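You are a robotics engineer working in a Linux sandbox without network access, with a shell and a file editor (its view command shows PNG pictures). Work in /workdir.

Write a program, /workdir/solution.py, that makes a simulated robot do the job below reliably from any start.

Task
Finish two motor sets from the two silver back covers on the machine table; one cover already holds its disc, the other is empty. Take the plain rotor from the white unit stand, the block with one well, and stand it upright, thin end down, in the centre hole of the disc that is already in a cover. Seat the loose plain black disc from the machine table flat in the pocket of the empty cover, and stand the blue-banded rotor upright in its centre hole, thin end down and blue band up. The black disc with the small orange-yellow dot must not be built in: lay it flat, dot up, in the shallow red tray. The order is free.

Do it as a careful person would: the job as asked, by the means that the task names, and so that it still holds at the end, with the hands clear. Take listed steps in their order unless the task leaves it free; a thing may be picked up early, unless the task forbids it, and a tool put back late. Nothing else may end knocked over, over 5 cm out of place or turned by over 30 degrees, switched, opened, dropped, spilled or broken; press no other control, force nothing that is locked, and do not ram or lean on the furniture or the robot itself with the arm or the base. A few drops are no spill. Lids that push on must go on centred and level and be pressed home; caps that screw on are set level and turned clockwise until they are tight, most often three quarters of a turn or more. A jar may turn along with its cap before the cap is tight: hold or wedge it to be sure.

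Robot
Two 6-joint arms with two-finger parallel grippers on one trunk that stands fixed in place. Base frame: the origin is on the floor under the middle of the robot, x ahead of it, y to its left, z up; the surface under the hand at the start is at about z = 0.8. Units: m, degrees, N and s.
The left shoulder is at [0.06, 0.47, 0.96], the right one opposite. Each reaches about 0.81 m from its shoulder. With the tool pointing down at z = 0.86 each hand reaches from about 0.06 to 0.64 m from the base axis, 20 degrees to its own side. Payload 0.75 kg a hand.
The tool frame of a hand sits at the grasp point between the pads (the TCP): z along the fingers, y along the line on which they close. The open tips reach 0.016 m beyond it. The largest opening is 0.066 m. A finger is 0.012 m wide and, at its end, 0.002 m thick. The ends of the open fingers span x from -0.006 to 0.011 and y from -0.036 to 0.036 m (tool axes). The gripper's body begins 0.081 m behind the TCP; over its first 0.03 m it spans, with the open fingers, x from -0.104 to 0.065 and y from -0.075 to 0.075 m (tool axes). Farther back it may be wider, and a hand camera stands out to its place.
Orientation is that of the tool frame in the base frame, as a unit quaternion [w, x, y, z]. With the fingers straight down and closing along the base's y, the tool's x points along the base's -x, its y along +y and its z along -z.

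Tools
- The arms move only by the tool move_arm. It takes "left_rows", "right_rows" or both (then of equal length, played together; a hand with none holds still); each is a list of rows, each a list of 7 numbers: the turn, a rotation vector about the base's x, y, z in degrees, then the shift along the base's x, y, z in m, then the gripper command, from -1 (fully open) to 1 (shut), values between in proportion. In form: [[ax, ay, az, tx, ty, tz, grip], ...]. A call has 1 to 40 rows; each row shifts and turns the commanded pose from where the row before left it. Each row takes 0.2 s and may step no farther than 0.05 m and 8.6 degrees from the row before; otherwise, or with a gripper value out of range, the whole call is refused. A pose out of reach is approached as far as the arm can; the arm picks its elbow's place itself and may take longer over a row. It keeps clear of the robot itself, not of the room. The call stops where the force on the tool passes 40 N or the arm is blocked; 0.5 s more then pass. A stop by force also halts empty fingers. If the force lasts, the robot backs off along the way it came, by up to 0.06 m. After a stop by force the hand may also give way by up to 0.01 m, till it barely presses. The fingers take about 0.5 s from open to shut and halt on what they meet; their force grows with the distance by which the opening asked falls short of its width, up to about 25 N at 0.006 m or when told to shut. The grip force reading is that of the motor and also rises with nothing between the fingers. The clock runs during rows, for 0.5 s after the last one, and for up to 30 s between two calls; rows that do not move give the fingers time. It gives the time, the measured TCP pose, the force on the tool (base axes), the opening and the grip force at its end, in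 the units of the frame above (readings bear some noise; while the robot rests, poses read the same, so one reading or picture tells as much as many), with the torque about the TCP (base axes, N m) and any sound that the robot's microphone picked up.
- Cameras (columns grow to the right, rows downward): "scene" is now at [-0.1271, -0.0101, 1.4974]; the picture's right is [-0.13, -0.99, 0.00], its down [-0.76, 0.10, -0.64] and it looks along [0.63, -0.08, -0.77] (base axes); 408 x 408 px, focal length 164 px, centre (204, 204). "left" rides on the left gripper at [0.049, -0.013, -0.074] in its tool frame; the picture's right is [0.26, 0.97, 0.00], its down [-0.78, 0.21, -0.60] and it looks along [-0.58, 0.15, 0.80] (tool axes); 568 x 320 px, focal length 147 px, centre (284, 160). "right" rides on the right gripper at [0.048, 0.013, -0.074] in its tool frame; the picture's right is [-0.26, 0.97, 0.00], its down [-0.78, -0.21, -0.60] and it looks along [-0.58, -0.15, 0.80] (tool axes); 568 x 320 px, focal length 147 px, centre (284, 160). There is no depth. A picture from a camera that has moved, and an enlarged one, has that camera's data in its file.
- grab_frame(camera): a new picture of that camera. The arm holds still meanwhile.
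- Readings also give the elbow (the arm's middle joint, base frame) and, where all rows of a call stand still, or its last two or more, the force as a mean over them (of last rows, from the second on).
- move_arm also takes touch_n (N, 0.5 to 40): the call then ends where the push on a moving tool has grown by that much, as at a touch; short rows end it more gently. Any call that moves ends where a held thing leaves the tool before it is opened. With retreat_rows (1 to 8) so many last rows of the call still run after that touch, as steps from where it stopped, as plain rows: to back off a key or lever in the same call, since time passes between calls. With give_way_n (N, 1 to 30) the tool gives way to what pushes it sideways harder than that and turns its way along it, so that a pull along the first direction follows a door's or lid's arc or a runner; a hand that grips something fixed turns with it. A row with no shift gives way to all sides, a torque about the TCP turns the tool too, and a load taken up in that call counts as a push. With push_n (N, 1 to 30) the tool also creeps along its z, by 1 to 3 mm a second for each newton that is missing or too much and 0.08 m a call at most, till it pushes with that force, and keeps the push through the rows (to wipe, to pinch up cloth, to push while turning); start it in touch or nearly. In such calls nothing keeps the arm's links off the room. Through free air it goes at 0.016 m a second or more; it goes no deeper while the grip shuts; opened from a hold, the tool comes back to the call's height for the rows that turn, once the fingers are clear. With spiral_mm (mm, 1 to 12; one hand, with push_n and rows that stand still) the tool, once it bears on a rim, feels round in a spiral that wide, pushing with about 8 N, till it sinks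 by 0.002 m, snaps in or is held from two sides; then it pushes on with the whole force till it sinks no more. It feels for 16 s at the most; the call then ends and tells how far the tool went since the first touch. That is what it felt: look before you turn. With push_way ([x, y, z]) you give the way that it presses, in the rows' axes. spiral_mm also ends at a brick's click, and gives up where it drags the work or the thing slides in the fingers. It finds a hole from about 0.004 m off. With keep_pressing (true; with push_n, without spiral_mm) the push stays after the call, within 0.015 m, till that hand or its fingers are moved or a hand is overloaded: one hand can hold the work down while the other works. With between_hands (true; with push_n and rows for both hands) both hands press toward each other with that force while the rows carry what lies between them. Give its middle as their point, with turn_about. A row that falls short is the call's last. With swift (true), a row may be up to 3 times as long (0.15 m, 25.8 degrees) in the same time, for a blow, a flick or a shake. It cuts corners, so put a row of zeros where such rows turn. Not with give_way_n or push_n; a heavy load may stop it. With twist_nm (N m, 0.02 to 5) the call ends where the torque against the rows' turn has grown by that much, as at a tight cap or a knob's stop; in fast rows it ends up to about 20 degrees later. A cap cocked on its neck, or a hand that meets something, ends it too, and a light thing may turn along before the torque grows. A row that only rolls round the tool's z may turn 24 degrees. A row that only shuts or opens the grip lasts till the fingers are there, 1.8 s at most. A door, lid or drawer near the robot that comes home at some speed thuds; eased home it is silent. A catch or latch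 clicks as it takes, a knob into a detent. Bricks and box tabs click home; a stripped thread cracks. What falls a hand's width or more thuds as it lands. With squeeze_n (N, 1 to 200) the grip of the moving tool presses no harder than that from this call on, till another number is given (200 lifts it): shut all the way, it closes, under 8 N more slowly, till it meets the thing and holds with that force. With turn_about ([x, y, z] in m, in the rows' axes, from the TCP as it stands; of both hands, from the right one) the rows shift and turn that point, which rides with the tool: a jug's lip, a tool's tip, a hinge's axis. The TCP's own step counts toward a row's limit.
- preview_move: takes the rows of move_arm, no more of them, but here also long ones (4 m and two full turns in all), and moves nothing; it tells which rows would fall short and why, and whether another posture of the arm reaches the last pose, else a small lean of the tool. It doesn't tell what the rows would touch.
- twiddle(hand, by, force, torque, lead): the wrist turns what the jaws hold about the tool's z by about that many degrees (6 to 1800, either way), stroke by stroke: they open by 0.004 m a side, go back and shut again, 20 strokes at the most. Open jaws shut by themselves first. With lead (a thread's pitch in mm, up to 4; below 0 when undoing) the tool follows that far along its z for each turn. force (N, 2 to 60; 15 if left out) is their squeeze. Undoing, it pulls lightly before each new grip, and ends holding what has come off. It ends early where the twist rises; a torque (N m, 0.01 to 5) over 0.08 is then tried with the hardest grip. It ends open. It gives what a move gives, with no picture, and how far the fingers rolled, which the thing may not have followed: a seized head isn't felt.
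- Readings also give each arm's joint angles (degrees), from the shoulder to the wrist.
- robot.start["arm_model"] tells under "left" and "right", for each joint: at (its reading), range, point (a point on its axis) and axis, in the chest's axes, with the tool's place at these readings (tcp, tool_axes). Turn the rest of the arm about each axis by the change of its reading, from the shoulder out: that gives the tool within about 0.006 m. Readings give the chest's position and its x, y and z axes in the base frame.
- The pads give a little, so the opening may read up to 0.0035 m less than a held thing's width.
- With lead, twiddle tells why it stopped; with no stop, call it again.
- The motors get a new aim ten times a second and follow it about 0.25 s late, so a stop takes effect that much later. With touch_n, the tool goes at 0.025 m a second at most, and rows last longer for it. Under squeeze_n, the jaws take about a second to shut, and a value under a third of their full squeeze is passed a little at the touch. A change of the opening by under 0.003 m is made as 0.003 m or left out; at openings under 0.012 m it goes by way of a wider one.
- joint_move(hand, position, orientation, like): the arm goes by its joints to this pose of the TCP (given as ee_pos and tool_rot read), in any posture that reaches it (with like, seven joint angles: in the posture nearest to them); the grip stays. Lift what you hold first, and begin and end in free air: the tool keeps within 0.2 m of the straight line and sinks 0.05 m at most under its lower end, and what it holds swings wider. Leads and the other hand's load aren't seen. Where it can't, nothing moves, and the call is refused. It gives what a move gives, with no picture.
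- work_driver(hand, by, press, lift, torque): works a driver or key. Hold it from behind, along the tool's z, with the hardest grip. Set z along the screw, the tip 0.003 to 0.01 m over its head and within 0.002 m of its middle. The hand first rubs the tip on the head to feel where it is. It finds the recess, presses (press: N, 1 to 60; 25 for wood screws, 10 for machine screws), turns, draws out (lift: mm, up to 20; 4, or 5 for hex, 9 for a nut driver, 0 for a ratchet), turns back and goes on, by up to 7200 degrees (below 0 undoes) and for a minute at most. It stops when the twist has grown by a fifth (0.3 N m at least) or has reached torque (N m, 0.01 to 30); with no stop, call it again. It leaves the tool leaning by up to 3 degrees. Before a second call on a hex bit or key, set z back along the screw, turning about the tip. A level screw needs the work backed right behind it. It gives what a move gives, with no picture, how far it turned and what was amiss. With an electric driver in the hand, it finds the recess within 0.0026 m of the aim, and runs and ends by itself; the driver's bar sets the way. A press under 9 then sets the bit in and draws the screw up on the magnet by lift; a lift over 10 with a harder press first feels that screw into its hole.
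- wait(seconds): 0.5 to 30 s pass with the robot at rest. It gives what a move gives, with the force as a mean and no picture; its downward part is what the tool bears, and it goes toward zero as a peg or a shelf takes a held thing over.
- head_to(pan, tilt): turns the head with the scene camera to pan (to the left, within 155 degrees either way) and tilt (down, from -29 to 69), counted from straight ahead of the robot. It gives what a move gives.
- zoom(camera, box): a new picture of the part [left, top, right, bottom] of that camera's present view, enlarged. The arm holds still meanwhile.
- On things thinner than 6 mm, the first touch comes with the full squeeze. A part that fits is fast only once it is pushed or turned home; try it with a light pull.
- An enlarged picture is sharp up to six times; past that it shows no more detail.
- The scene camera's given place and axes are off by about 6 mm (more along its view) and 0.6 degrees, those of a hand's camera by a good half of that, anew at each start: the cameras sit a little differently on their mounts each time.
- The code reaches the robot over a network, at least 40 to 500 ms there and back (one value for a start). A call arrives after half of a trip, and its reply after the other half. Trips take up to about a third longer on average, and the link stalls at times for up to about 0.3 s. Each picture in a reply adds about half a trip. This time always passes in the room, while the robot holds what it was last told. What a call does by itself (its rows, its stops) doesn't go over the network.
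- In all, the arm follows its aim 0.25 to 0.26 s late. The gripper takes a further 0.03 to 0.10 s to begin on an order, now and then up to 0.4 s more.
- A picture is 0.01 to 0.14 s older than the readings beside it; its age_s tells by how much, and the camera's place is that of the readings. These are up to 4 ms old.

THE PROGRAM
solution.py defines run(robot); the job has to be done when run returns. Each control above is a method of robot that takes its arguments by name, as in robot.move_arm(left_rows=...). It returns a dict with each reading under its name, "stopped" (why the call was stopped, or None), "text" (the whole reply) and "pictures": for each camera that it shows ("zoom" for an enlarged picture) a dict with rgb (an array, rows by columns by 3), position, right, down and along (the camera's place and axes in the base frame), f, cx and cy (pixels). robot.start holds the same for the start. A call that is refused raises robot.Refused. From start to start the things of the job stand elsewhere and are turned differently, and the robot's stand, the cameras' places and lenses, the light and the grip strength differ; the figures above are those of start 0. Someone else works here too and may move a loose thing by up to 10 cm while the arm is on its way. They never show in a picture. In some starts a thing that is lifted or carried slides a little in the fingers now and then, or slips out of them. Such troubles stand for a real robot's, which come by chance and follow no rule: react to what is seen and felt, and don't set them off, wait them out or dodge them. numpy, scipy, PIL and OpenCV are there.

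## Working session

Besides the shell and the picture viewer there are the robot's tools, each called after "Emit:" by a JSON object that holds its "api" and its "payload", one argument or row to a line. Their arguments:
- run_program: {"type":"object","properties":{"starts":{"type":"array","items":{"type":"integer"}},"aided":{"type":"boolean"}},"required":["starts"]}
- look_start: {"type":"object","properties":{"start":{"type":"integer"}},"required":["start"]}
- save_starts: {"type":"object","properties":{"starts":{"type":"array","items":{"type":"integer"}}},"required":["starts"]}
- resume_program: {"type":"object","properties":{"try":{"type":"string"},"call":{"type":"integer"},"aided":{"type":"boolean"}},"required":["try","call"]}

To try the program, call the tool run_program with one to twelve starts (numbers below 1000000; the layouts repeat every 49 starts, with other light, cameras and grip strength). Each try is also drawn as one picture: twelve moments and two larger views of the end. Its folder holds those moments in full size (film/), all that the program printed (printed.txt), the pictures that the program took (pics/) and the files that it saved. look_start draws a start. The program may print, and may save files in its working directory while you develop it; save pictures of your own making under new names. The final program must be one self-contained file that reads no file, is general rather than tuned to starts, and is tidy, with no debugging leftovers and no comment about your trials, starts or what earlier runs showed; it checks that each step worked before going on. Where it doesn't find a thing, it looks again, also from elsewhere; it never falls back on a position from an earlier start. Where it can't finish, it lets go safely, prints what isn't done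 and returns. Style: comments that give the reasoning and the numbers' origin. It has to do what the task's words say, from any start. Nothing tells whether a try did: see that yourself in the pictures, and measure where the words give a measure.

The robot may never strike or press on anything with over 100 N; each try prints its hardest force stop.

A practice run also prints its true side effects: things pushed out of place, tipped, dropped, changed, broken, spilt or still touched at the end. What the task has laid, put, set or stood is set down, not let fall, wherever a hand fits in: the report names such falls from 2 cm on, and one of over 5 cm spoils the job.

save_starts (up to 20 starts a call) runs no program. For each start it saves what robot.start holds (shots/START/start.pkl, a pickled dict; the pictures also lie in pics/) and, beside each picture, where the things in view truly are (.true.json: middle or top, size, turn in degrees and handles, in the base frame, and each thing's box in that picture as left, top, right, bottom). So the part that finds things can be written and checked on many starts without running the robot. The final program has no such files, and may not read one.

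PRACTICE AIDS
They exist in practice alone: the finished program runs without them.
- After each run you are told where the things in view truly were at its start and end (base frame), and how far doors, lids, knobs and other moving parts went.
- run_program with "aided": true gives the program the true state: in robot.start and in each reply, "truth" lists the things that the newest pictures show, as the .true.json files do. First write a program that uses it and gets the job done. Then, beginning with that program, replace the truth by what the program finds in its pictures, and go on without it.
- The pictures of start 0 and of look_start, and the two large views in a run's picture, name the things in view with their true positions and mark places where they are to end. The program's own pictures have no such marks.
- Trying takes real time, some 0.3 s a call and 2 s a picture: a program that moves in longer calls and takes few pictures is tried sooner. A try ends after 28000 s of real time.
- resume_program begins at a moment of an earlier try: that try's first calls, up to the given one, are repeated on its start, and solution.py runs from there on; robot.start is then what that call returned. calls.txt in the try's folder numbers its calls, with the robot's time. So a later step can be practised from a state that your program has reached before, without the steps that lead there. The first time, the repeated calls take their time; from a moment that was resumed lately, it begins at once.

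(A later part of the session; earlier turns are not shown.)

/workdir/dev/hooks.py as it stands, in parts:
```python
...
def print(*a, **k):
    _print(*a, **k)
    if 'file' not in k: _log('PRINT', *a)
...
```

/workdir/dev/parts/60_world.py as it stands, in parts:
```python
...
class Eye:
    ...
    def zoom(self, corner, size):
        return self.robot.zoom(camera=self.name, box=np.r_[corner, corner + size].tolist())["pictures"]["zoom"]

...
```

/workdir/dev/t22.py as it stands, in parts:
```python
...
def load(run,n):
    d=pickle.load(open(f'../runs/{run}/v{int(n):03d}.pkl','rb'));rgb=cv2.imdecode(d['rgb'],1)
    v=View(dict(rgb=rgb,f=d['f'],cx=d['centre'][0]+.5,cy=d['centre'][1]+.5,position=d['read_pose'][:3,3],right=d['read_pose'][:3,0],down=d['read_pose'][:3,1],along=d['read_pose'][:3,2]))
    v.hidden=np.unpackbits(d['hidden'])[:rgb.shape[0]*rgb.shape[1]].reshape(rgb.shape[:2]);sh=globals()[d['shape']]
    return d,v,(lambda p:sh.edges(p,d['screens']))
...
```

```bash
cd /workdir/dev; cat parts/10_geometry.py parts/30_shapes.py
```

```text
import collections
import contextlib
import functools
import itertools

import cv2
import numpy as np
from scipy.spatial.transform import Rotation

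MM = 0.001
DEG = np.pi / 180
UP = np.array([0.0, 0.0, 1.0])
TABLE_Z = 0.8           # as the task gives it; the filter refines it


class Trouble(Exception):
    """A step did not come out as it should; the text says what was seen."""


# ---------------------------------------------------------------- geometry

def rot(vector):
    """Rotation matrix of a rotation vector."""
    return cv2.Rodrigues(np.asarray(vector, float))[0]


def rotvec(matrix):
    """Rotation vector of a rotation matrix (the direct form is exact for small turns)."""
    cos = (np.trace(matrix) - 1) / 2
    if cos < -0.9:
        return Rotation.from_matrix(matrix).as_rotvec()
    skew = (matrix - matrix.T)[[2, 0, 1], [1, 2, 0]] / 2
    sin = np.linalg.norm(skew)
    return skew * (np.arctan2(sin, cos) / sin if sin > 1e-9 else 1.0)


def unit(v):
    return np.asarray(v, float) / np.linalg.norm(v, axis=-1, keepdims=True)


def frame(place=(0, 0, 0), axes=None):
    pose = np.eye(4)
    pose[:3, 3] = place
    if axes is not None:
        pose[:3, :3] = axes
    return pose


def inverse(pose):
    return frame(-pose[:3, :3].T @ pose[:3, 3], pose[:3, :3].T)


def apply(pose, points):
    return np.asarray(points) @ pose[:3, :3].T + pose[:3, 3]


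def nudged(pose, twist):
    """The pose shifted by twist[:3] and turned about its own origin by twist[3:]."""
    return frame(pose[:3, 3] + twist[:3], rot(twist[3:]) @ pose[:3, :3])


def shifted(pose, shift):
    return frame(pose[:3, 3] + shift, pose[:3, :3])


def upright_at(pose):
    """A frame with the base's axes at the origin of a pose, in that pose's coordinates."""
    return frame(axes=pose[:3, :3].T)


def twist_between(start, end):
    return np.r_[end[:3, 3] - start[:3, 3], rotvec(end[:3, :3] @ start[:3, :3].T)]


def spreads(shift_mm, turn_degrees):
    """Spread of a twist: three shifts and three turns, each given once for all or singly."""
    return np.r_[np.ones(3) * shift_mm * MM, np.ones(3) * turn_degrees * DEG]


def attitude(heading, lean):
    """Tool axes with the fingers leaning from straight down toward a heading, the jaws level.

    With a positive lean the hand's camera is on the low side and looks under what is held.
    """
    return rot(heading * UP) @ rot([0, -lean, 0]) @ np.diag([-1.0, 1.0, -1.0])


def bearing(v):
    return np.arctan2(v[1], v[0])


def angle_about(axis, start, end):
    """The turn about an axis that brings one direction nearest to another."""
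    return np.arctan2(np.linalg.det([axis, start, end]), start @ end - (axis @ start) * (axis @ end))


def tilt_of(pose):
    return np.arccos(np.clip(pose[2, 2], -1, 1))


def circle(count):
    """Level unit vectors all round."""
    angles = np.arange(count) * 2 * np.pi / count
    return np.stack([np.cos(angles), np.sin(angles), 0 * angles], 1)


class Chain:
    """One arm's kinematics in the base frame, from the model that the robot reports."""

    JOINTS = [0, 1, 3, 4, 5, 6]     # the third of the seven readings is a fixed joint

    def __init__(self, start, side):
        model = start["arm_model"][side]
        chest = np.array(start["chest position"])
        self.at = np.radians(model["at"])[self.JOINTS]
        self.points = np.array(model["point"])[self.JOINTS] + chest
        self.axes = unit(np.array(model["axis"])[self.JOINTS])
        left, _, right = np.linalg.svd(np.array(model["tool_axes"]).T)
        self.tool = frame(np.array(model["tcp"]) + chest, left @ right)
        self.shoulder = self.points[1]
        self.range = np.radians(model["range"])[self.JOINTS]
        # Plans keep off the joint stops, off the stretched elbow (straight at 11 degrees) and
        # off the straight wrist, where the robot's own solver would flip the forearm.
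        self.roomy = self.range + np.array([4, -4]) * DEG
        self.roomy[2, 0] = 24 * DEG
        self.roomy[3] = -140 * DEG, 140 * DEG
        self.roomy[4, 0] = 16 * DEG

    def forward(self, joints):
        """Tool pose, and the place and direction of each joint's axis."""
        turn, shift = np.eye(3), np.zeros(3)
        points, axes = np.empty((6, 3)), np.empty((6, 3))
        for i in range(6):
            points[i], axes[i] = turn @ self.points[i] + shift, turn @ self.axes[i]
            turn = turn @ rot(self.axes[i] * (joints[i] - self.at[i]))
            shift = points[i] - turn @ self.points[i]
        return frame(shift, turn) @ self.tool, points, axes

    def pose(self, joints):
        return self.forward(joints)[0]

    def jacobian(self, joints):
        pose, points, axes = self.forward(joints)
        return pose, np.vstack([np.cross(axes, pose[:3, 3] - points).T, axes.T])

    def torques(self, joints, load):
        """Gravity's torque on each joint (N m): of the arm itself, and of a load (kg) at the TCP.

        The masses of upper arm, forearm and hand are those usual for an arm of this build.
        """
        pose, points, axes = self.forward(joints)
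        shoulder, elbow, wrist = points[[1, 2, 4]]
        places = np.array([0.26 * shoulder + 0.74 * elbow, 0.37 * elbow + 0.63 * wrist,
                           (wrist + pose[:3, 3]) / 2, pose[:3, 3]])
        per_kg = (np.cross(places[:, None] - points, -9.81 * UP) * axes).sum(2)
        per_kg[0, 2:] = per_kg[1, 3:] = 0
        return np.array([0.79, 0.74, 0.7]) @ per_kg[:3], load * per_kg[3]

    def solve(self, goal):
        """Joint angles for a tool pose, elbow up and wrist bent forward; None if out of reach.

        The wrist's three axes meet in a point, so each joint in turn has one thing to aim.
        """
        shoulder, elbow, wrist = self.points[[1, 2, 4]]
        target = apply(goal @ inverse(self.tool), wrist) - shoulder
        upper, fore = np.linalg.norm([elbow - shoulder, wrist - elbow], axis=1)
        cos_bend = (target @ target - upper ** 2 - fore ** 2) / (2 * upper * fore)
        if abs(cos_bend) > 1:
            return None
        joints = self.at.copy()
        joints[2] += np.arccos(cos_bend) - angle_about(self.axes[2], elbow - shoulder, wrist - elbow)
        for i, column in ((0, None), (1, None), (3, 2), (4, 2), (5, 0)):
            pose, points, axes = self.forward(joints)
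            now, wanted = (points[4] - shoulder, target) if i < 2 else (pose[:3, column], goal[:3, column])
            joints[i] += angle_about(axes[i], now, wanted)
        return (joints + np.pi) % (2 * np.pi) - np.pi


# ---------------------------------------------------------------- shapes
# The parts' sizes were measured on enlarged pictures. An outline is a table with one row per
# edge point: place (3), tangent (3), direction in which the look grows (3), look (1).

def edge_rows(points, tangents, outward, look):
    rows = np.empty((len(points), 10))
    rows[:, :3], rows[:, 3:6], rows[:, 6:9], rows[:, 9] = points, tangents, outward, look
    return rows


def ring(radius, height, count, look, sign=1):
    outward = circle(count)
    tangents = outward[:, [1, 0, 2]] * [-1, 1, 0]
    return edge_rows(radius * outward + height * UP, tangents, sign * outward, look)


def segment(start, end, count, outward, look):
    points = start + (np.arange(count)[:, None] + 0.5) / count * (end - start)
    return edge_rows(points, unit(end - start), outward, look)


def prism_rim(corners, height, look):
    """Top rim of an upright prism, its corners given counterclockwise; a point every 7 mm."""
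    corners = np.c_[corners, np.full(len(corners), height)]
    return np.vstack([segment(a, b, round(np.linalg.norm(b - a) / (7 * MM)), unit(np.cross(b - a, UP)), look)
                      for a, b in zip(corners, np.roll(corners, -1, 0))])


def facing(rim, eye):
    """Which rows of an upright wall's rim lie on the side toward the eye."""
    return ((eye - rim[:, :3])[:, :2] * rim[:, 6:8]).sum(1) > 0


def wall_outline(rim, depth, eye):
    """Outline of an upright body from its top rim: the near side shows the foot instead."""
    rim = rim.copy()
    rim[facing(rim, eye), 2] -= depth
    return rim


def rectangle(half_x, half_y):
    return np.array([[half_x, half_y], [-half_x, half_y], [-half_x, -half_y], [half_x, -half_y]])


def patch(radii, height):
    """Points on level rings, where a colour is looked for."""
    return np.vstack([radius * MM * circle(60) + height * UP for radius in radii])


def behind(cylinders, points, eye):
    """Which points are hidden from the eye by coaxial cylinders (bottom, top, radius)."""
    ray = eye - points + 1e-9
    a, b = (ray[:, :2] ** 2).sum(1), (ray[:, :2] * points[:, :2]).sum(1)
    hidden = np.zeros(len(points), bool)
    for bottom, top, radius in cylinders:
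        slack = 0.2 * MM        # so that a body does not hide its own outline
        square = b ** 2 - a * ((points[:, :2] ** 2).sum(1) - (radius - slack) ** 2)
        root = np.sqrt(np.maximum(square, 0))
        ends = (np.array([[bottom + slack], [top - slack]]) - points[:, 2]) / ray[:, 2]
        enter = np.maximum(np.maximum((-b - root) / a, ends.min(0)), 0)
        hidden |= (square > 0) & (enter < np.minimum(np.minimum((root - b) / a, ends.max(0)), 1))
    return hidden


def gap_from(*beyond):
    """Distance from a body, given how far points lie beyond its bounds; negative inside."""
    beyond = np.column_stack(beyond)
    return np.linalg.norm(np.maximum(beyond, 0), axis=1) + np.minimum(beyond.max(1), 0)


class Shape:
    """cylinders hide what is behind them; colour is found at the points of spots; yaws is
    how many turns a search tries, spread over the angle after which the shape repeats; misfit
    is the share by which a fitted outline may be off in size."""

    cylinders, colour, spots, yaws, misfit = [], None, None, [0.0], 0.003

    @classmethod
    def bare(cls, rows, pose, screens=()):
        """The rows that a camera sees past the shape itself and past screens (pose, cylinders)."""
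        eye = inverse(pose)[:3, 3]
        for into, cylinders in [(np.eye(4), cls.cylinders), *screens]:
            rows = rows[~behind(cylinders, apply(into, rows[:, :3]), apply(into, eye))]
        return rows

    @classmethod
    def edges(cls, pose, screens=()):
        return cls.bare(cls.outline(inverse(pose)[:3, 3]), pose, screens)

    @classmethod
    def has_colour(cls, view, pose, screens=()):
        return not cls.colour or view.share(cls.colour, apply(pose, cls.bare(cls.spots, pose, screens))) > 0.4

    @classmethod
    def gap(cls, points):
        radii, z = np.hypot(points[:, 0], points[:, 1]), points[:, 2]
        return np.min([gap_from(radii - radius, np.maximum(bottom - z, z - top))
                       for bottom, top, radius in cls.cylinders], 0)

    @classmethod
    def surface(cls):
        """Points that stand for the shape when it is carried."""
        return np.vstack([radius * circle(12) + z * UP for *ends, radius in cls.cylinders for z in ends])


class Disc(Shape):
    """Black disc with a bright hub. Its origin is the middle of its top face."""

    RADIUS, THICKNESS, HUB, MASS = 29.5 * MM, 9 * MM, 9 * MM, 0.15
    cylinders = [(-THICKNESS, 0, RADIUS)]
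    colour, spots = "black", patch(range(12, 28, 2), 0)
    rim, hub = ring(RADIUS, 0, 64, BRIGHTER), ring(HUB, 0, 40, BRIGHTER, -1)
    resting = frame((0, 0, TABLE_Z + THICKNESS))

    @classmethod
    def outline(cls, eye):
        return np.vstack([wall_outline(cls.rim, cls.THICKNESS, eye), cls.hub])


class SeatedDisc(Disc):
    """In a pocket's shade the black rim does not show; the hub does."""

    @classmethod
    def outline(cls, eye):
        return cls.hub


class Cover(Shape):
    """Square cover with cut corners, a round boss and a pocket. Origin: the middle of its foot."""

    HALF, CORNER, PLATE, TOP = 40 * MM, 26.1 * MM, 20 * MM, 24 * MM
    FLOOR, POCKET, MOUTH = 13 * MM, 31.5 * MM, 32.7 * MM
    yaws, resting = np.arange(0, 90, 15) * DEG, frame((0, 0, TABLE_Z))
    rim = prism_rim([(HALF, CORNER), (CORNER, HALF), (-CORNER, HALF), (-HALF, CORNER), (-HALF, -CORNER),
                     (-CORNER, -HALF), (CORNER, -HALF), (HALF, -CORNER)], PLATE, ANY_EDGE)
    mouth = ring(MOUTH, TOP, 32, ANY_EDGE)
    seat = frame((0, 0, FLOOR + Disc.THICKNESS))

    @classmethod
    def outline(cls, eye):
        return np.vstack([wall_outline(cls.rim, cls.PLATE, eye), cls.mouth])

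    @classmethod
    def gap(cls, points):
        across = np.abs(points[:, :2])
        corner = (across.sum(1) - cls.HALF - cls.CORNER) / np.sqrt(2)
        return gap_from(np.maximum(across.max(1) - cls.HALF, corner), points[:, 2] - cls.TOP)


class EmptyCover(Cover):
    """The bearing on the pocket's floor is matt: hole, light ring, dark seal, light ring."""

    bearing = np.vstack([ring(radius * MM, Cover.FLOOR, 24, BRIGHTER, sign)
                         for radius, sign in ((6.8, 1), (9.2, -1), (11.9, 1))])

    @classmethod
    def outline(cls, eye):
        points = cls.bearing[:, :3]
        at_mouth = points + (eye - points) * (cls.TOP - cls.FLOOR) / (eye[2] - cls.FLOOR)
        return np.vstack([super().outline(eye), cls.bearing[np.hypot(*at_mouth[:, :2].T) < cls.POCKET]])


class Rotor(Shape):
    """Stepped steel shaft. Origin: the middle of its thick body; z points from the thin end."""

    FOOT, RADIUS, MASS = -67 * MM, 20 * MM, 0.65
    cylinders = (np.array([(0, 24, 6), (24, 30, 8.5), (30, 36, 12), (36, 98, 20), (98, 104, 11),
                           (104, 160, 9.5)]) * MM + [FOOT, FOOT, 0])
    yaws, resting = np.arange(0, 360, 7.5) * DEG, frame((0, 0, TABLE_Z + RADIUS), rot([0, np.pi / 2, 0]))
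    foot, on_foot = frame(FOOT * UP), frame(-FOOT * UP)     # the foot in the rotor's frame, and the reverse
    misfit = 0.03       # as the light falls, the end plates show one edge or the other
    # The chamfered foot, two steps, the body's end plates and its seam, the chamfered top.
    rims = np.vstack([ring(radius * MM, (height - 67) * MM, count, ANY_EDGE) for height, radius, count in (
        (0, 5, 16), (24, 8.5, 12), (30, 12, 12), (36, 20, 24), (38.2, 20, 20), (67, 20, 24), (95.8, 20, 20),
        (98, 20, 24), (160, 8.5, 12))])
    flank = np.vstack([segment(np.array([radius, 0, bottom + MM]), np.array([radius, 0, top - MM]), count, UP, 0)
                       for (bottom, top, radius), count in zip(cylinders, (12, 2, 2, 18, 1, 12))])

    @classmethod
    def outline(cls, eye):
        radii, heights = cls.flank[:, :1], cls.flank[:, 2:3]
        grazing = np.arccos(np.minimum(radii / np.hypot(eye[0], eye[1]), 1))
        rows = [cls.rims]
        for angles in (bearing(eye) - grazing, bearing(eye) + grazing):     # where the sight grazes it
            outward = np.c_[np.cos(angles), np.sin(angles), 0 * angles]
            rows.append(edge_rows(radii * outward + heights * UP, UP, outward, ANY_EDGE))
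        return np.vstack(rows)


class BlueRotor(Rotor):
    BAND = Rotor.FOOT + 108 * MM, Rotor.FOOT + 118.5 * MM
    colour, spots = "blue", patch([9.6], np.mean(BAND) + MM)
    band = np.vstack([ring(9.6 * MM, height, 24, BLUER) for height in BAND])
    band[:, 6:9] = np.repeat([UP, -UP], 24, 0)

    @classmethod
    def outline(cls, eye):
        return np.vstack([super().outline(eye), cls.band])


class Stand(Shape):
    """White block with the well in its middle. Origin: the middle of its foot."""

    HALF, TOP = 55 * MM, 68 * MM
    cylinders = [(0, TOP, HALF)]
    colour, spots = "bright", patch([35, 45], TOP)
    yaws, resting = np.arange(0, 90, 10) * DEG, frame((0, 0, TABLE_Z))
    rim = prism_rim(rectangle(HALF, HALF), TOP, ANY_EDGE)
    seat = frame((0, 0, TOP + 31 * MM))     # the rotor's body, 62 mm long, rests on the top

    @classmethod
    def outline(cls, eye):
        return np.vstack([wall_outline(cls.rim, cls.TOP, eye), cls.rim[facing(cls.rim, eye)]])

    @classmethod
    def gap(cls, points):
        return gap_from(np.abs(points[:, :2]) - cls.HALF, points[:, 2] - cls.TOP)


class Tray(Shape):
    """Shallow red tray. Origin: the middle of its foot."""

    HALF, TOP, FLOOR, WALL = np.array([78, 73]) * MM, 30 * MM, 4 * MM, 4 * MM
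    colour, spots = "red", patch([20, 40, 60], 10 * MM)
    yaws, resting = np.arange(0, 180, 10) * DEG, frame((0, 0, TABLE_Z))
    rim = prism_rim(rectangle(*HALF), TOP, REDDER)
    rim = rim[(np.abs(rim[:, :2]) < HALF - 10 * MM).any(1)]     # the corners are round

    @classmethod
    def outline(cls, eye):
        return wall_outline(cls.rim, cls.TOP, eye) * ([1] * 6 + [-1] * 3 + [1])

    @classmethod
    def holds(cls, pose):
        """Whether a disc at this pose lies within the walls."""
        return (np.abs(pose[:2, 3]) < cls.HALF - Disc.RADIUS).all()

    @classmethod
    def gap(cls, points):
        beyond = gap_from(np.abs(points[:, :2]) - cls.HALF)
        return gap_from(np.maximum(beyond, -beyond - cls.WALL), points[:, 2] - cls.TOP)


class Gripper:
    """The hand in its tool frame; a finger's y counts outward from its pad."""

    TIP, TIP_X = 15.5 * MM, (-4 * MM, 6.4 * MM)
    POINT = frame((np.mean(TIP_X), 0, TIP))     # the end of the shut fingers
    # The three straight edges of a fingertip that the hand's camera sees, and their outsides.
    EDGES = np.array([[(6.44, 2.09, 15), (10.34, 10.77, -5), (1, 0, 0)],
                      [(5, 0, 15.42), (-2.5, 0, 15.5), (0, -0.5, 1)],
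                      [(-3.96, 0.11, 14), (-11.4, 2.14, -6), (-1, -0.5, 0)]]) * MM
    TAPER = np.array([[(-4, 0, 15.5), (-4, 2, 15.5), (6.4, 2, 15.5), (6.4, 0, 15.5)],
                      [(-27, 4, -55), (-27, 30, -55), (20, 31, -55), (20, 4, -55)]]) * MM
    # With its bow and its slide, this is what a finger hides from the camera.
    HULL = np.vstack([*TAPER, np.array([(20, 41, -41), (22, 50, -66), (-27, 0, -80)]) * MM])
    # Spheres of 12 mm that fill the body, the bracket behind it and the camera.
    BODY = np.array([(*point, 12) for point in itertools.chain(
        itertools.product((-23, 0, 23), range(-63, 64, 21), (-87, -105, -122)),
        itertools.product((-92, -70, -48), (-18, 0, 18), (-97, -122)),
        itertools.product((40, 54), (-15, 0, 15), (-78, -95)))]) * MM

    @staticmethod
    def on_both(points, opening):
        return [(points + [0, opening / 2, 0]) * [1, side, 1] for side in (1, -1)]

    @classmethod
    def outline(cls, opening):
        return np.vstack([segment(*(line + [0, opening / 2, 0]) * [1, side, 1], 10, outward * [1, side, 1], BRIGHTER)
                          for side in (1, -1) for line, outward in zip(cls.EDGES[:, :2], cls.EDGES[:, 2])])

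    @classmethod
    def fingers(cls, opening):
        """Points along the fingers' edges."""
        shares = np.array([0, 0.06, 0.12, 0.2, 0.3, 0.4, 0.55, 0.7, 0.85, 1])[:, None, None]
        corners = cls.TAPER[0] + shares * (cls.TAPER[1] - cls.TAPER[0])
        points = np.concatenate([corners, (corners + np.roll(corners, 1, 1)) / 2]).reshape(-1, 3)
        return np.vstack(cls.on_both(points, opening))
```

```bash
cd /workdir/dev; cat hooks.py; ls ../runs/026_start22 | head -30; ls ../runs/026_start22/film; sed -n 140,150p ../runs/026_start22/calls.txt | cut -c1-400
```

```text
# ================================================================ development only
import pickle, time, traceback, os
np.set_printoptions(suppress=True, linewidth=220, precision=1)
_LOG = None; _STATE = dict(truth=[], clock=0, n=0, calls=0); _U = np.repeat([MM, DEG], 3)
def _log(*a): print('%6.1f c%-3d' % (_STATE['clock'], _STATE['calls']), *a, file=_LOG, flush=True)
_NAMES = {'stand': 'white unit stand', 'tray': 'red reject tray', 'filled cover': 'back cover', 'empty cover': 'back cover', 'built-in disc': 'inertia disc',
          'plain disc': 'inertia disc', 'dotted disc': 'test disc', 'plain rotor': 'rotor', 'blue-banded rotor': 'blue banded rotor'}
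_OFF = {'stand': .034, 'tray': .015, 'filled cover': .012, 'empty cover': .012, 'built-in disc': -.0045, 'plain disc': -.0045, 'dotted disc': -.0032, 'plain rotor': .013, 'blue-banded rotor': .013}
def _err(thing):
    c = apply(thing.pose, _OFF[thing.name] * UP)
    T = [x for x in _STATE['truth'] if x['name'] == _NAMES[thing.name] and 'centre' in x]
    if not T: return 'at %s tilt %.1f' % (c * 1e3, tilt_of(thing.pose) / DEG)
    k = min(T, key=lambda x: np.linalg.norm(x['centre'] - c))
    return 'err %s tilt %.1f/%s true %s' % ((c - k['centre']) * 1e3, tilt_of(thing.pose) / DEG, k.get('tilt'), k['centre'])
class _Robot:
    def __init__(s, r): s.r = r; s.start = r.start; s.Refused = r.Refused
    def __getattr__(s, name):
        def call(**kw):
            r = getattr(s.r, name)(**kw); _STATE['calls'] += 1
            if 'truth' in r and r.get('pictures'):
                new = [x for x in r['truth'] if 'centre' in x]
                twin = lambda x, y: x['name'] == y['name'] and (x['name'] not in ('back cover', 'inertia disc') or np.linalg.norm(np.subtract(x['centre'], y['centre'])) < 0.06)
                _STATE['truth'] = [x for x in _STATE['truth'] if not any(twin(x, y) for y in new)] + new
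            _STATE['clock'] = r.get('clock', _STATE['clock']); _STATE['last'] = r
            return r
        return call
_best_fit = best_fit
def best_fit(view, outline_at, pose, spread, *a):
    f = _best_fit(view, outline_at, pose, spread, *a); _STATE['fit'] = (f, outline_at, pose, spread); return f
_measure = World.measure
def _m(self, view, eye, thing):
    t = time.process_time(); r = _measure(self, view, eye, thing); f, outline_at, pose, spread = _STATE['fit']; _STATE['n'] += 1
    _log('  v%03d' % _STATE['n'], eye.name, thing.name, 'HELD' if thing.holder else '', 'ok' if r else 'FAIL', 'f%d' % view.f,
         f and 'sup %.2f n %d sur %.1f' % (f.support, f.count, f.surprise), _err(thing), '%.1fs' % (time.process_time() - t))
    if eye.arm or thing.holder:
        im = np.clip(view.rgb, 0, 255).astype(np.uint8).copy()
        for P, c in ((pose, (0, 255, 0)), (f and f.pose, (255, 0, 0))):
            if P is not None:
                for p in in_picture(view, outline_at(P), P)[1]: im[int(round(p[1])), int(round(p[0]))] = c
        cv2.imwrite('v%03d.png' % _STATE['n'], im[:, :, ::-1])
    if eye.arm or thing.holder or _STATE.get('saved') is not view or not r:
        _STATE['saved'] = view
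        pickle.dump(dict(rgb=cv2.imencode('.png', np.clip(view.rgb, 0, 255).astype(np.uint8))[1], f=view.f, centre=view.centre, hidden=np.packbits(view.hidden), pose=pose, spread=spread, shape=thing.shape.__name__, name=thing.name, held=bool(thing.holder),
                     screens=self.screens(thing), fit=f and f.pose, ok=bool(r), eye=eye.name, read_pose=view.read_pose, truth=_STATE['truth'], joints=eye.arm and eye.arm.joints), open('v%03d.pkl' % _STATE['n'], 'wb'))
    return r
World.measure = _m
def _wrap(cls, name, after=None, before=None):
    old = getattr(cls, name)
    def new(self, *a, **k):
        if before: _log(before(self, *a, **k))
        r = old(self, *a, **k)
        if after: _log(after(self, r, *a, **k))
        return r
    setattr(cls, name, new)
_wrap(World, 'find', lambda s, r, v, e, t: 'find %s %s' % (t.name, 'MISSING' if t.base is None else '%s %s' % (t.shape.__name__, _err(t))))
_wrap(World, 'measure_fingers', lambda s, r, a: 'fingers %s %s %s' % (a.side, a in s.measured, s.belief[a.keys[2]] / _U))
def _F(s): return np.array(_STATE['last'][s.side + '_ft_force']).round().astype(int)
_wrap(Arm, 'line', lambda s, r, p, g, *a, **k: ' line miss %s F %s over %.1f' % (-s.miss(s.joints, p, g)[0][:5] / _U[:5], _F(s), s.overload(s.joints)))
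_wrap(Arm, 'edge_toward', lambda s, r, p, g, *a, **k: ' edge miss %s F %s' % (-s.miss(s.joints, p, g)[0][:5] / _U[:5], _F(s)))
_wrap(Arm, 'dip', lambda s, r, p, g: ' dip miss %s F %s' % (-s.miss(s.joints, p, g)[0][:5] / _U[:5], _F(s)))
_wrap(Planner, 'relieve', lambda s, r, a: ' relieved q %s over %.1f limit %.1f' % (a.joints / DEG, a.overload(a.joints), a.limit))
_follow = Arm.follow; _MOVES = []
def _f(self, path, learn=True):
    before = self.joints.copy(); full = np.vstack([before, path]); way = np.tanh((full[-1] - full[-2]) / (0.01 * DEG)); aim = self.chain.solve(shifted(self.chain.pose(self.aim(full[-1], way)), self.bias[:3]) @ frame(axes=rot(self.bias[3:])))
    _follow(self, path, learn)
    _MOVES.append(dict(side=self.side, mass=self.held.shape.MASS if self.held else 0, path=full, way=way, aim=aim, after=self.joints.copy(), F=_STATE['last'][self.side + '_ft_force'], learn=learn, call=_STATE['calls']))
    pickle.dump(_MOVES, open('moves.pkl', 'wb'))
Arm.follow = _f
_wrap(Arm, 'set_jaws', lambda s, r, o: ' jaws %.0f -> %.1f' % (o / MM, s.opening / MM))
_wrap(Planner, 'travel', lambda s, r, a, g: ' travel %s to %s miss %s q %s zero %s' % (a.side, g[:3, 3] * 1e3, twist_between(g, a.tool) / _U, a.joints / DEG, a.belief[a.keys[0]] / DEG))
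_wrap(Job, 'take', lambda s, r, t, a, g, st: 'taken; grip error %s' % (twist_between(g, inverse(t.local)) / _U), lambda s, t, a, g, st: 'TAKE %s %s lean %.0f' % (t.name, a.side, np.arccos(-g[2, 2]) / DEG))
_wrap(Job, 'set_down', None, lambda s, a, b: 'SET %s' % a.held.name)
_wrap(Job, 'check_seat', lambda s, r, a, d: 'seat %s %s' % (d.is_seated, d.local[:3, 3] / MM))
_wrap(Job, 'push_home', None, lambda s, d: 'PUSH')
_wrap(Job, 'put_aside', None, lambda s, a: 'ASIDE %s' % a.held.name)
_wrap(Job, 'take_stock', lambda s, r: 'STOCK done %s' % [int(s.is_done(t)) for t in s.anchors])
_wrap(Job, 'search_by_hand', None, lambda s: 'SEARCH')
_print = print
def print(*a, **k):
    _print(*a, **k)
    if 'file' not in k: _log('PRINT', *a)
_run = run
def run(robot):
    global _LOG
    _LOG = open('log.txt', 'w'); t = time.time(); pickle.dump(robot.start, open('start.pkl', 'wb'))
    try: _run(_Robot(robot))
    except Exception: _log(traceback.format_exc()); _print('CRASH', traceback.format_exc().splitlines()[-1])
    _log('END real %.0f cpu %.0f' % (time.time() - t, time.process_time()))
calls.txt
film
film.png
log.txt
moves.pkl
pics
printed.txt
solution.py
start.pkl
v001.pkl
v001.png
v002.pkl
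v002.png
v003.pkl
v003.png
v004.pkl
v004.png
v005.pkl
v005.png
v006.pkl
v006.png
v007.pkl
v007.png
v008.pkl
v008.png
v009.pkl
v009.png
v010.pkl
v010.png
v011.pkl
00_0s.png
01_34s.png
02_58s.png
03_86s.png
04_112s.png
05_141s.png
06_166s.png
07_207s.png
08_264s.png
09_319s.png
10_389s.png
11_453s.png
140 215.8 s move_arm
141 217.3 s move_arm
142 217.5 s zoom
143 221.3 s move_arm
144 221.5 s zoom
145 224.3 s move_arm
146 234.6 s move_arm
147 236.1 s move_arm
148 242.6 s move_arm
149 242.8 s grab_frame
150 243.1 s zoom
```

View /workdir/runs/026_start22/film.png

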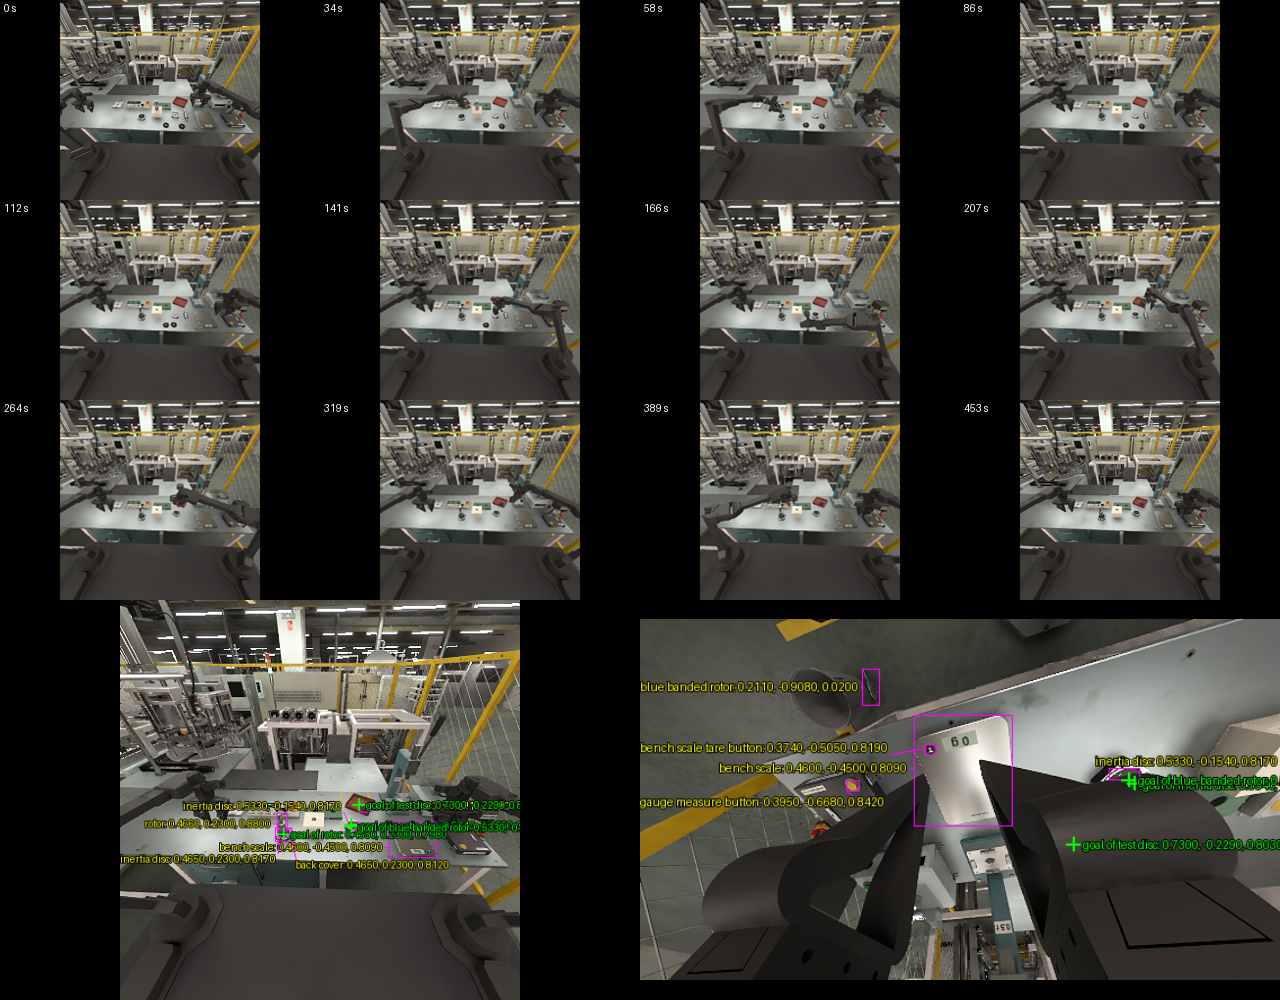

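```bash
cd /workdir/dev; cat ../runs/026_start22/printed.txt; cat parts/20_pictures.py parts/40_belief.py
```

```text
the right camera does not show the plain disc where it should be
the blue-banded rotor is not in the fingers, which read 18 mm
Not done: the blue-banded rotor is not seen in place in the plain disc.
# ---------------------------------------------------------------- pictures

# What an edge of an outline looks like. The first three have a sign: the named quantity grows
# along the edge's normal. Polished steel mirrors its surroundings, so its edges have none.
BRIGHTER, BLUER, REDDER, ANY_EDGE = range(4)

# Colours at the level of View, where the table is at about 150; wide enough for a colour cast.
COLOURS = {
    "black": lambda r, g, b: r + g + b < 3 * 65,
    "bright": lambda r, g, b: r + g + b > 3 * 100,
    "red": lambda r, g, b: r > 1.35 * g + 5,
    "blue": lambda r, g, b: (b > 1.35 * r + 12) & (b > 1.08 * g),
    "yellow": lambda r, g, b: (r > 1.3 * b + 25) & (g > b + 15),
}


def sample(image, pixels):
    """Bilinear samples at an (n, m, 2) array of pixels."""
    pixels = pixels.astype(np.float32)
    return cv2.remap(image, pixels[..., 0], pixels[..., 1], cv2.INTER_LINEAR)


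class View:
    """A picture with its camera's data."""

    def __init__(self, picture):
        self.rgb, self.f = picture["rgb"], picture["f"]
        self.centre = np.array([picture["cx"], picture["cy"]]) - 0.5    # as an array index
        self.size = np.array(self.rgb.shape[1::-1])
        left, _, right = np.linalg.svd(np.stack([picture[k] for k in ("right", "down", "along")], 1))
        self.read_pose = frame(picture["position"], left @ right)
        # Scaled to a fixed level, so that thresholds hold in any light.
        self.level = 150 / max(np.percentile(self.rgb[::4, ::4].mean(2), 80), 60)
        self.hidden = np.zeros(self.rgb.shape[:2], np.uint8)    # where the fingers are
        self._gradients, self._fields = {}, {}

    def project(self, points):
        return self.centre + self.f * points[..., :2] / np.maximum(points[..., 2:], 1e-3)

    def pixel_rates(self, points, origin):
        """How the pixels of points move with a twist of their body about origin: (n, 2, 6)."""
        rates = np.zeros((len(points), 2, 3))
        rates[:, 0, 0] = rates[:, 1, 1] = 1
        rates[:, :, 2] = -points[:, :2] / points[:, 2:]
        rates *= (self.f / points[:, 2])[:, None, None]
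        return np.concatenate([rates, np.cross((points - origin)[:, None], rates)], 2)

    def shows(self, pixels, border=3):
        inside = ((pixels > border) & (pixels < self.size - 1 - border)).all(-1)
        u, v = np.clip(np.rint(pixels), 0, self.size - 1).astype(int).T
        return inside & (self.hidden[v, u] == 0)

    def share(self, colour, points):
        """What share of the points that show has this colour; none if hardly any show."""
        pixels = self.project(points)
        u, v = np.rint(pixels[self.shows(pixels)]).astype(int).T
        return COLOURS[colour](*(self.rgb[v, u] * self.level).T).mean() if len(u) > 5 else 0.0

    def gradients(self, blur):
        """Gradients (along u, along v) of brightness, blueness and redness."""
        if blur not in self._gradients:
            rgb = (self.rgb * self.level).astype(np.float32)
            red, green, blue = cv2.split(cv2.GaussianBlur(rgb, (0, 0), blur))
            layers = cv2.merge([(red + green + blue) / 3, blue - red, red - green])
            self._gradients[blur] = [cv2.Sobel(layers, cv2.CV_32F, *way, scale=blur / 8)
                                     for way in ((1, 0), (0, 1))]
        return self._gradients[blur]

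    def field(self, look, blur):
        """Edge directions as two layers, of length near 1 on clear edges and near 0 on grain."""
        if (look, blur) not in self._fields:
            du, dv = self.gradients(blur)
            if look == ANY_EDGE:    # the doubled angle takes the sign away
                size = (du ** 2 + dv ** 2).sum(2) + 3.0 ** 2
                layers = (du ** 2 - dv ** 2).sum(2) / size, 2 * (du * dv).sum(2) / size
            else:
                du, dv = du[..., look], dv[..., look]
                size = np.sqrt(du ** 2 + dv ** 2 + 5.0 ** 2)
                layers = du / size, dv / size
            self._fields[look, blur] = layers
        return self._fields[look, blur]

    def score_shifts(self, pixels, normals, looks, reach, blur, stride):
        """How well an outline lies on edges (1: all of it) at each shift up to reach pixels."""
        steps = int(np.ceil(reach / stride))
        pad = steps * stride
        total = np.zeros((2 * steps + 1, 2 * steps + 1), np.float32)
        doubled = np.stack([normals[:, 0] ** 2 - normals[:, 1] ** 2, 2 * normals.prod(1)], 1)
        weights = np.where((looks == ANY_EDGE)[:, None], doubled, normals).astype(np.float32)
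        centres = np.rint(pixels).astype(int)
        first = np.maximum(0, -((centres - pad) // stride))     # clip the window to the picture
        last = np.minimum(2 * steps, (self.size - 1 - centres + pad) // stride) + 1
        low, high = centres - pad + first * stride, centres - pad + (last - 1) * stride + 1
        for look, weight, a, b, c, d in itertools.compress(zip(looks, weights, first, last, low, high),
                                                           (last > first).all(1)):
            for layer, factor in zip(self.field(look, blur), weight):
                total[a[1]:b[1], a[0]:b[0]] += factor * layer[c[1]:d[1]:stride, c[0]:d[0]:stride]
        offsets = np.arange(-pad, pad + 1, stride)
        return total / len(pixels), np.stack(np.meshgrid(offsets, offsets), -1)

    def find_edges(self, pixels, normals, looks, reach):
        """Distance along each normal to the best edge within reach, and whether there is one."""
        steps = np.arange(-reach, reach + 0.1, 0.5)
        line = pixels[:, None] + normals[:, None] * steps[:, None]
        du, dv = (sample(layers, line) for layers in self.gradients(1.0))
        nu, nv = normals[:, 0, None, None], normals[:, 1, None, None]
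        across, along = du * nu + dv * nv, du * nv - dv * nu
        rows, layer, signless = np.arange(len(pixels)), np.minimum(looks, 2), looks == ANY_EDGE
        across, along = (np.where(signless[:, None], np.linalg.norm(g, axis=2), g[rows, :, layer])
                         for g in (across, along))
        middle = across[:, 1:-1]
        peak = ((middle >= across[:, :-2]) & (middle >= across[:, 2:]) & (middle > 3.5)
                & (np.abs(along[:, 1:-1]) < 0.4 * middle + 1))
        # Reflections inside steel are often stronger than its outline, so strength counts
        # little there and nearness decides.
        merit = np.where(signless[:, None], np.minimum(middle, 10), np.minimum(middle, 30))
        best = (peak * merit / (1 + (steps[1:-1] / reach) ** 2)).argmax(1)
        a, b, c = (across[rows, best + k] for k in range(3))
        fraction = np.clip((a - c) / np.minimum(2 * (a - 2 * b + c), -1e-6), -0.5, 0.5)
        return steps[best + 1] + 0.5 * fraction, peak[rows, best]


# ---------------------------------------------------------------- what is known, and how well

class Belief:
    """A Kalman filter over named blocks of small corrections."""

    def __init__(self):
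        self.mean, self.cov, self.blocks = np.zeros(0), np.zeros((0, 0)), {}

    def reset(self, key, sigma):
        """Make a block zero, with this spread and no tie to the others."""
        if key not in self.blocks:
            self.blocks[key] = np.arange(len(sigma)) + len(self.mean)
            self.mean, self.cov = np.pad(self.mean, (0, len(sigma))), np.pad(self.cov, (0, len(sigma)))
        self.fade(key, 0, sigma)

    def fade(self, key, keep, sigma):
        """Keep this share of a block; the rest becomes unknown again, with spread sigma."""
        index = self.blocks[key]
        self.mean[index] *= keep
        self.cov[index] *= keep
        self.cov[:, index] *= keep
        self.loosen(key, np.sqrt(1 - keep ** 2) * np.asarray(sigma))

    def loosen(self, key, sigma):
        index = self.blocks[key]
        self.cov[index, index] += np.square(sigma)

    def __getitem__(self, key):
        return self.mean[self.blocks[key]]

    def linearise(self, pose_of, keys):
        """A pose that depends on these blocks, and the Jacobian of its twist."""
        pose, jacobian = pose_of(), np.zeros((6, len(self.mean)))
        for i in np.concatenate([self.blocks[key] for key in keys]):
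            self.mean[i] += 1e-5
            jacobian[:, i] = twist_between(pose, pose_of()) / 1e-5
            self.mean[i] -= 1e-5
        return pose, jacobian

    def update(self, pose_of, keys, fit):
        """Take in a fitted outline. Iterated, because the arms' errors reach several degrees."""
        before = self.mean.copy()
        for _ in range(3):
            pose, jacobian = self.linearise(pose_of, keys)
            rows = fit.rows @ jacobian
            news = fit.values - fit.rows @ twist_between(fit.pose, pose) + rows @ (self.mean - before)
            gain = np.linalg.solve(rows @ self.cov @ rows.T + np.eye(len(rows)), rows @ self.cov).T
            self.mean = before + gain @ news
        keep = np.eye(len(self.mean)) - gain @ rows
        self.cov = keep @ self.cov @ keep.T + gain @ gain.T


class Fit:
    """An outline laid on a picture's edges, starting from a pose in the camera's frame.

    outline_at(pose) gives the rows that show; prior and spread are the expected pose and the
    covariance of its twist. Afterwards rows @ twist = values is what the edges say, in units
    of their own uncertainty, and support is the share of the outline that lies on an edge.
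    """

    EDGE_NOISE = 0.8    # px; more than the grain gives, as neighbouring errors go together

    def __init__(self, view, outline_at, pose, prior, spread, misfit):
        self.support, self.count, self.pose = 0.0, 0, pose
        weight = np.linalg.inv(spread + 1e-12 * np.eye(6))
        for reach in (5, 3.5, 2.5, 2, 2):
            points, pixels, normals, looks = in_picture(view, outline_at(self.pose), self.pose)
            if len(points) < 12:
                return
            offset, found = view.find_edges(pixels, normals, looks, reach)
            rates = np.einsum("nk,nkj->nj", normals, view.pixel_rates(points, self.pose[:3, 3]))
            away, step = twist_between(prior, self.pose), np.zeros(6)
            for _ in range(4):      # Cauchy weights leave out edges that belong to other things
                trust = found / (1 + ((offset - rates @ step) / (0.3 * reach)) ** 2)
                weighted = rates.T * trust / self.EDGE_NOISE ** 2
                step = np.linalg.solve(weighted @ rates + weight, weighted @ offset - weight @ away)
            self.pose, offset = nudged(self.pose, step), offset - rates @ step
        on_edge = found & (np.abs(offset) < 1.0 + 0.15 * MM * view.f / self.pose[2, 3])
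        self.support, self.count = on_edge.mean(), int(on_edge.sum())
        away = twist_between(prior, self.pose)
        self.surprise = np.sqrt(away @ weight @ away)
        # Errors that all points share: the model's own (0.1 mm, 0.3 degrees), its misfit (which
        # reads as distance, or as a lean toward the eye), the picture's centre and the blur's
        # bias (0.25 px each).
        sight = self.pose[:3, 3]
        shared = np.c_[rates * spreads(0.1, 0.3), misfit * rates[:, :3] @ sight,
                       misfit * rates[:, 3:] @ np.cross(unit(sight), self.pose[:3, 2]),
                       0.25 * normals, np.full(len(normals), 0.25)]
        noise = np.diag(self.EDGE_NOISE ** 2 / np.maximum(trust, 1e-6)) + shared @ shared.T
        white = np.linalg.solve(np.linalg.cholesky(noise), np.c_[rates, offset])
        basis, self.rows = np.linalg.qr(white[:, :6])
        self.values = basis.T @ white[:, 6]


def in_picture(view, rows, pose, anywhere=False):
    """Camera points, pixels, pixel normals and looks of those rows that the picture shows."""
    points = apply(pose, rows[:, :3])
    pixels = view.project(points)
    along, outward = (view.project(points + 1e-4 * rows[:, k:k + 3] @ pose[:3, :3].T) - pixels
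                      for k in (3, 6))
    normals = unit(along[:, ::-1] * [1, -1] + 1e-12)
    normals *= np.where((normals * outward).sum(1) < 0, -1, 1)[:, None]
    shown = (view.shows(pixels) | anywhere) & (points[:, 2] > 0.02)
    return points[shown], pixels[shown], normals[shown], rows[shown, 9].astype(int)


def search(view, outline_at, pose, spread, tries=80):
    """Where the outline lies best, as (score, pose) with the best first.

    All shifts in the picture that the spread allows are scored; what the spread leaves open
    besides (distance, tilt) is drawn at random, as often as it changes the outline's shape.
    """
    points = in_picture(view, outline_at(pose), pose)[0]
    if len(points) < 12:
        return []
    rates = view.pixel_rates(points, pose[:3, 3])
    mean_rate = rates.mean(0)
    shift_cov = mean_rate @ spread @ mean_rate.T + np.eye(2)
    by_shift = spread @ mean_rate.T @ np.linalg.inv(shift_cov)
    rest = spread - by_shift @ mean_rate @ spread
    values, vectors = np.linalg.eigh(rest)
    root = vectors * np.sqrt(np.maximum(values, 0))
    change = np.sqrt(((rates @ root) ** 2).sum() / len(points))     # px
    blur = 2.0 if view.f / pose[2, 3] > 2000 else 1.2               # finer than 0.5 mm a pixel?
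    reach = min(3.5 * np.sqrt(np.linalg.eigvalsh(shift_cov)[1]) + 2, 160)
    draws = np.random.default_rng(0).normal(size=(int(np.clip(4 * change ** 2, 1, tries)), 6))
    draws[0] = 0
    found = []
    for draw in draws:
        guess = nudged(pose, root @ draw)
        _, pixels, normals, looks = in_picture(view, outline_at(guess), guess)
        if len(pixels) < 0.6 * len(points):
            continue
        scores, shifts = view.score_shifts(pixels, normals, looks, reach, blur, round(blur))
        scores -= 0.004 * ((shifts @ np.linalg.inv(shift_cov)) * shifts).sum(-1)    # prefer the near
        best = np.unravel_index(scores.argmax(), scores.shape)
        found.append((scores[best], nudged(guess, by_shift @ shifts[best])))
    return sorted(found, key=lambda entry: -entry[0])


def best_fit(view, outline_at, pose, spread, misfit=Shape.misfit):
    """The best supported fit among the search's best guesses, or None."""
    fits = [Fit(view, outline_at, guess, pose, spread, misfit)
            for _, guess in search(view, outline_at, pose, spread)[:6]]
    fits = [fit for fit in fits if fit.count >= 12]
    return max(fits, key=lambda fit: fit.support - 0.004 * fit.surprise ** 2, default=None)
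```

```bash
cd /workdir/dev; cat > ../solution.py <<'EOF'
import numpy as np, cv2
def run(robot):
    s = robot.start
    for k in ('right_ee_pos','right_tool_rot','right_ft_force','right_gripper_width','right_gripper_force','stopped','text'): print(k, s.get(k))
    r = robot.grab_frame(camera='right'); cv2.imwrite('a.png', r['pictures']['right']['rgb'][:, :, ::-1])
    for t in r['truth']:
        if 'rotor' in t['name'] or 'cover' in t['name']: print(t)
    r = robot.zoom(camera='scene', box=[190,150,290,250]); cv2.imwrite('b.png', r['pictures']['zoom']['rgb'][:, :, ::-1])
    r = robot.zoom(camera='right', box=[142,60,426,220]); cv2.imwrite('c.png', r['pictures']['zoom']['rgb'][:, :, ::-1])
EOF
python3 - <<'EOF'
import pickle, numpy as np
np.set_printoptions(suppress=True, precision=1, linewidth=200)
m = pickle.load(open('/workdir/runs/026_start22/moves.pkl','rb'))
for x in m:
    if 143 <= x['call'] <= 148: print(x['call'], x['F'], len(x['path'])); 
    if x['call']==146: print(np.degrees(x['path'][::3]))
EOF
```

```text
143 [14.0, 6.4, -8.7] 12
145 [5.0, 1.6, -8.0] 7
146 [7.3, 4.7, -0.5] 31
[[  25.6   54.2   49.5   -1.9  124.4   26.1]
 [  25.3   51.7   54.6    7.   116.7   11.3]
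 [  25.    49.1   59.7   16.   109.    -3.4]
 [  24.7   46.6   64.9   24.9  101.3  -18.2]
 [  24.4   44.1   70.    33.9   93.7  -33. ]
 [  24.1   41.6   75.1   42.8   86.   -47.7]
 [  23.8   39.1   80.2   51.8   78.3  -62.5]
 [  23.6   36.6   85.3   60.7   70.6  -77.3]
 [  23.3   34.1   90.5   69.7   62.9  -92.1]
 [  23.    31.6   95.6   78.6   55.2 -106.8]
 [  22.7   29.   100.7   87.6   47.5 -121.6]]
148 [4.7, -0.4, 0.7] 27
```

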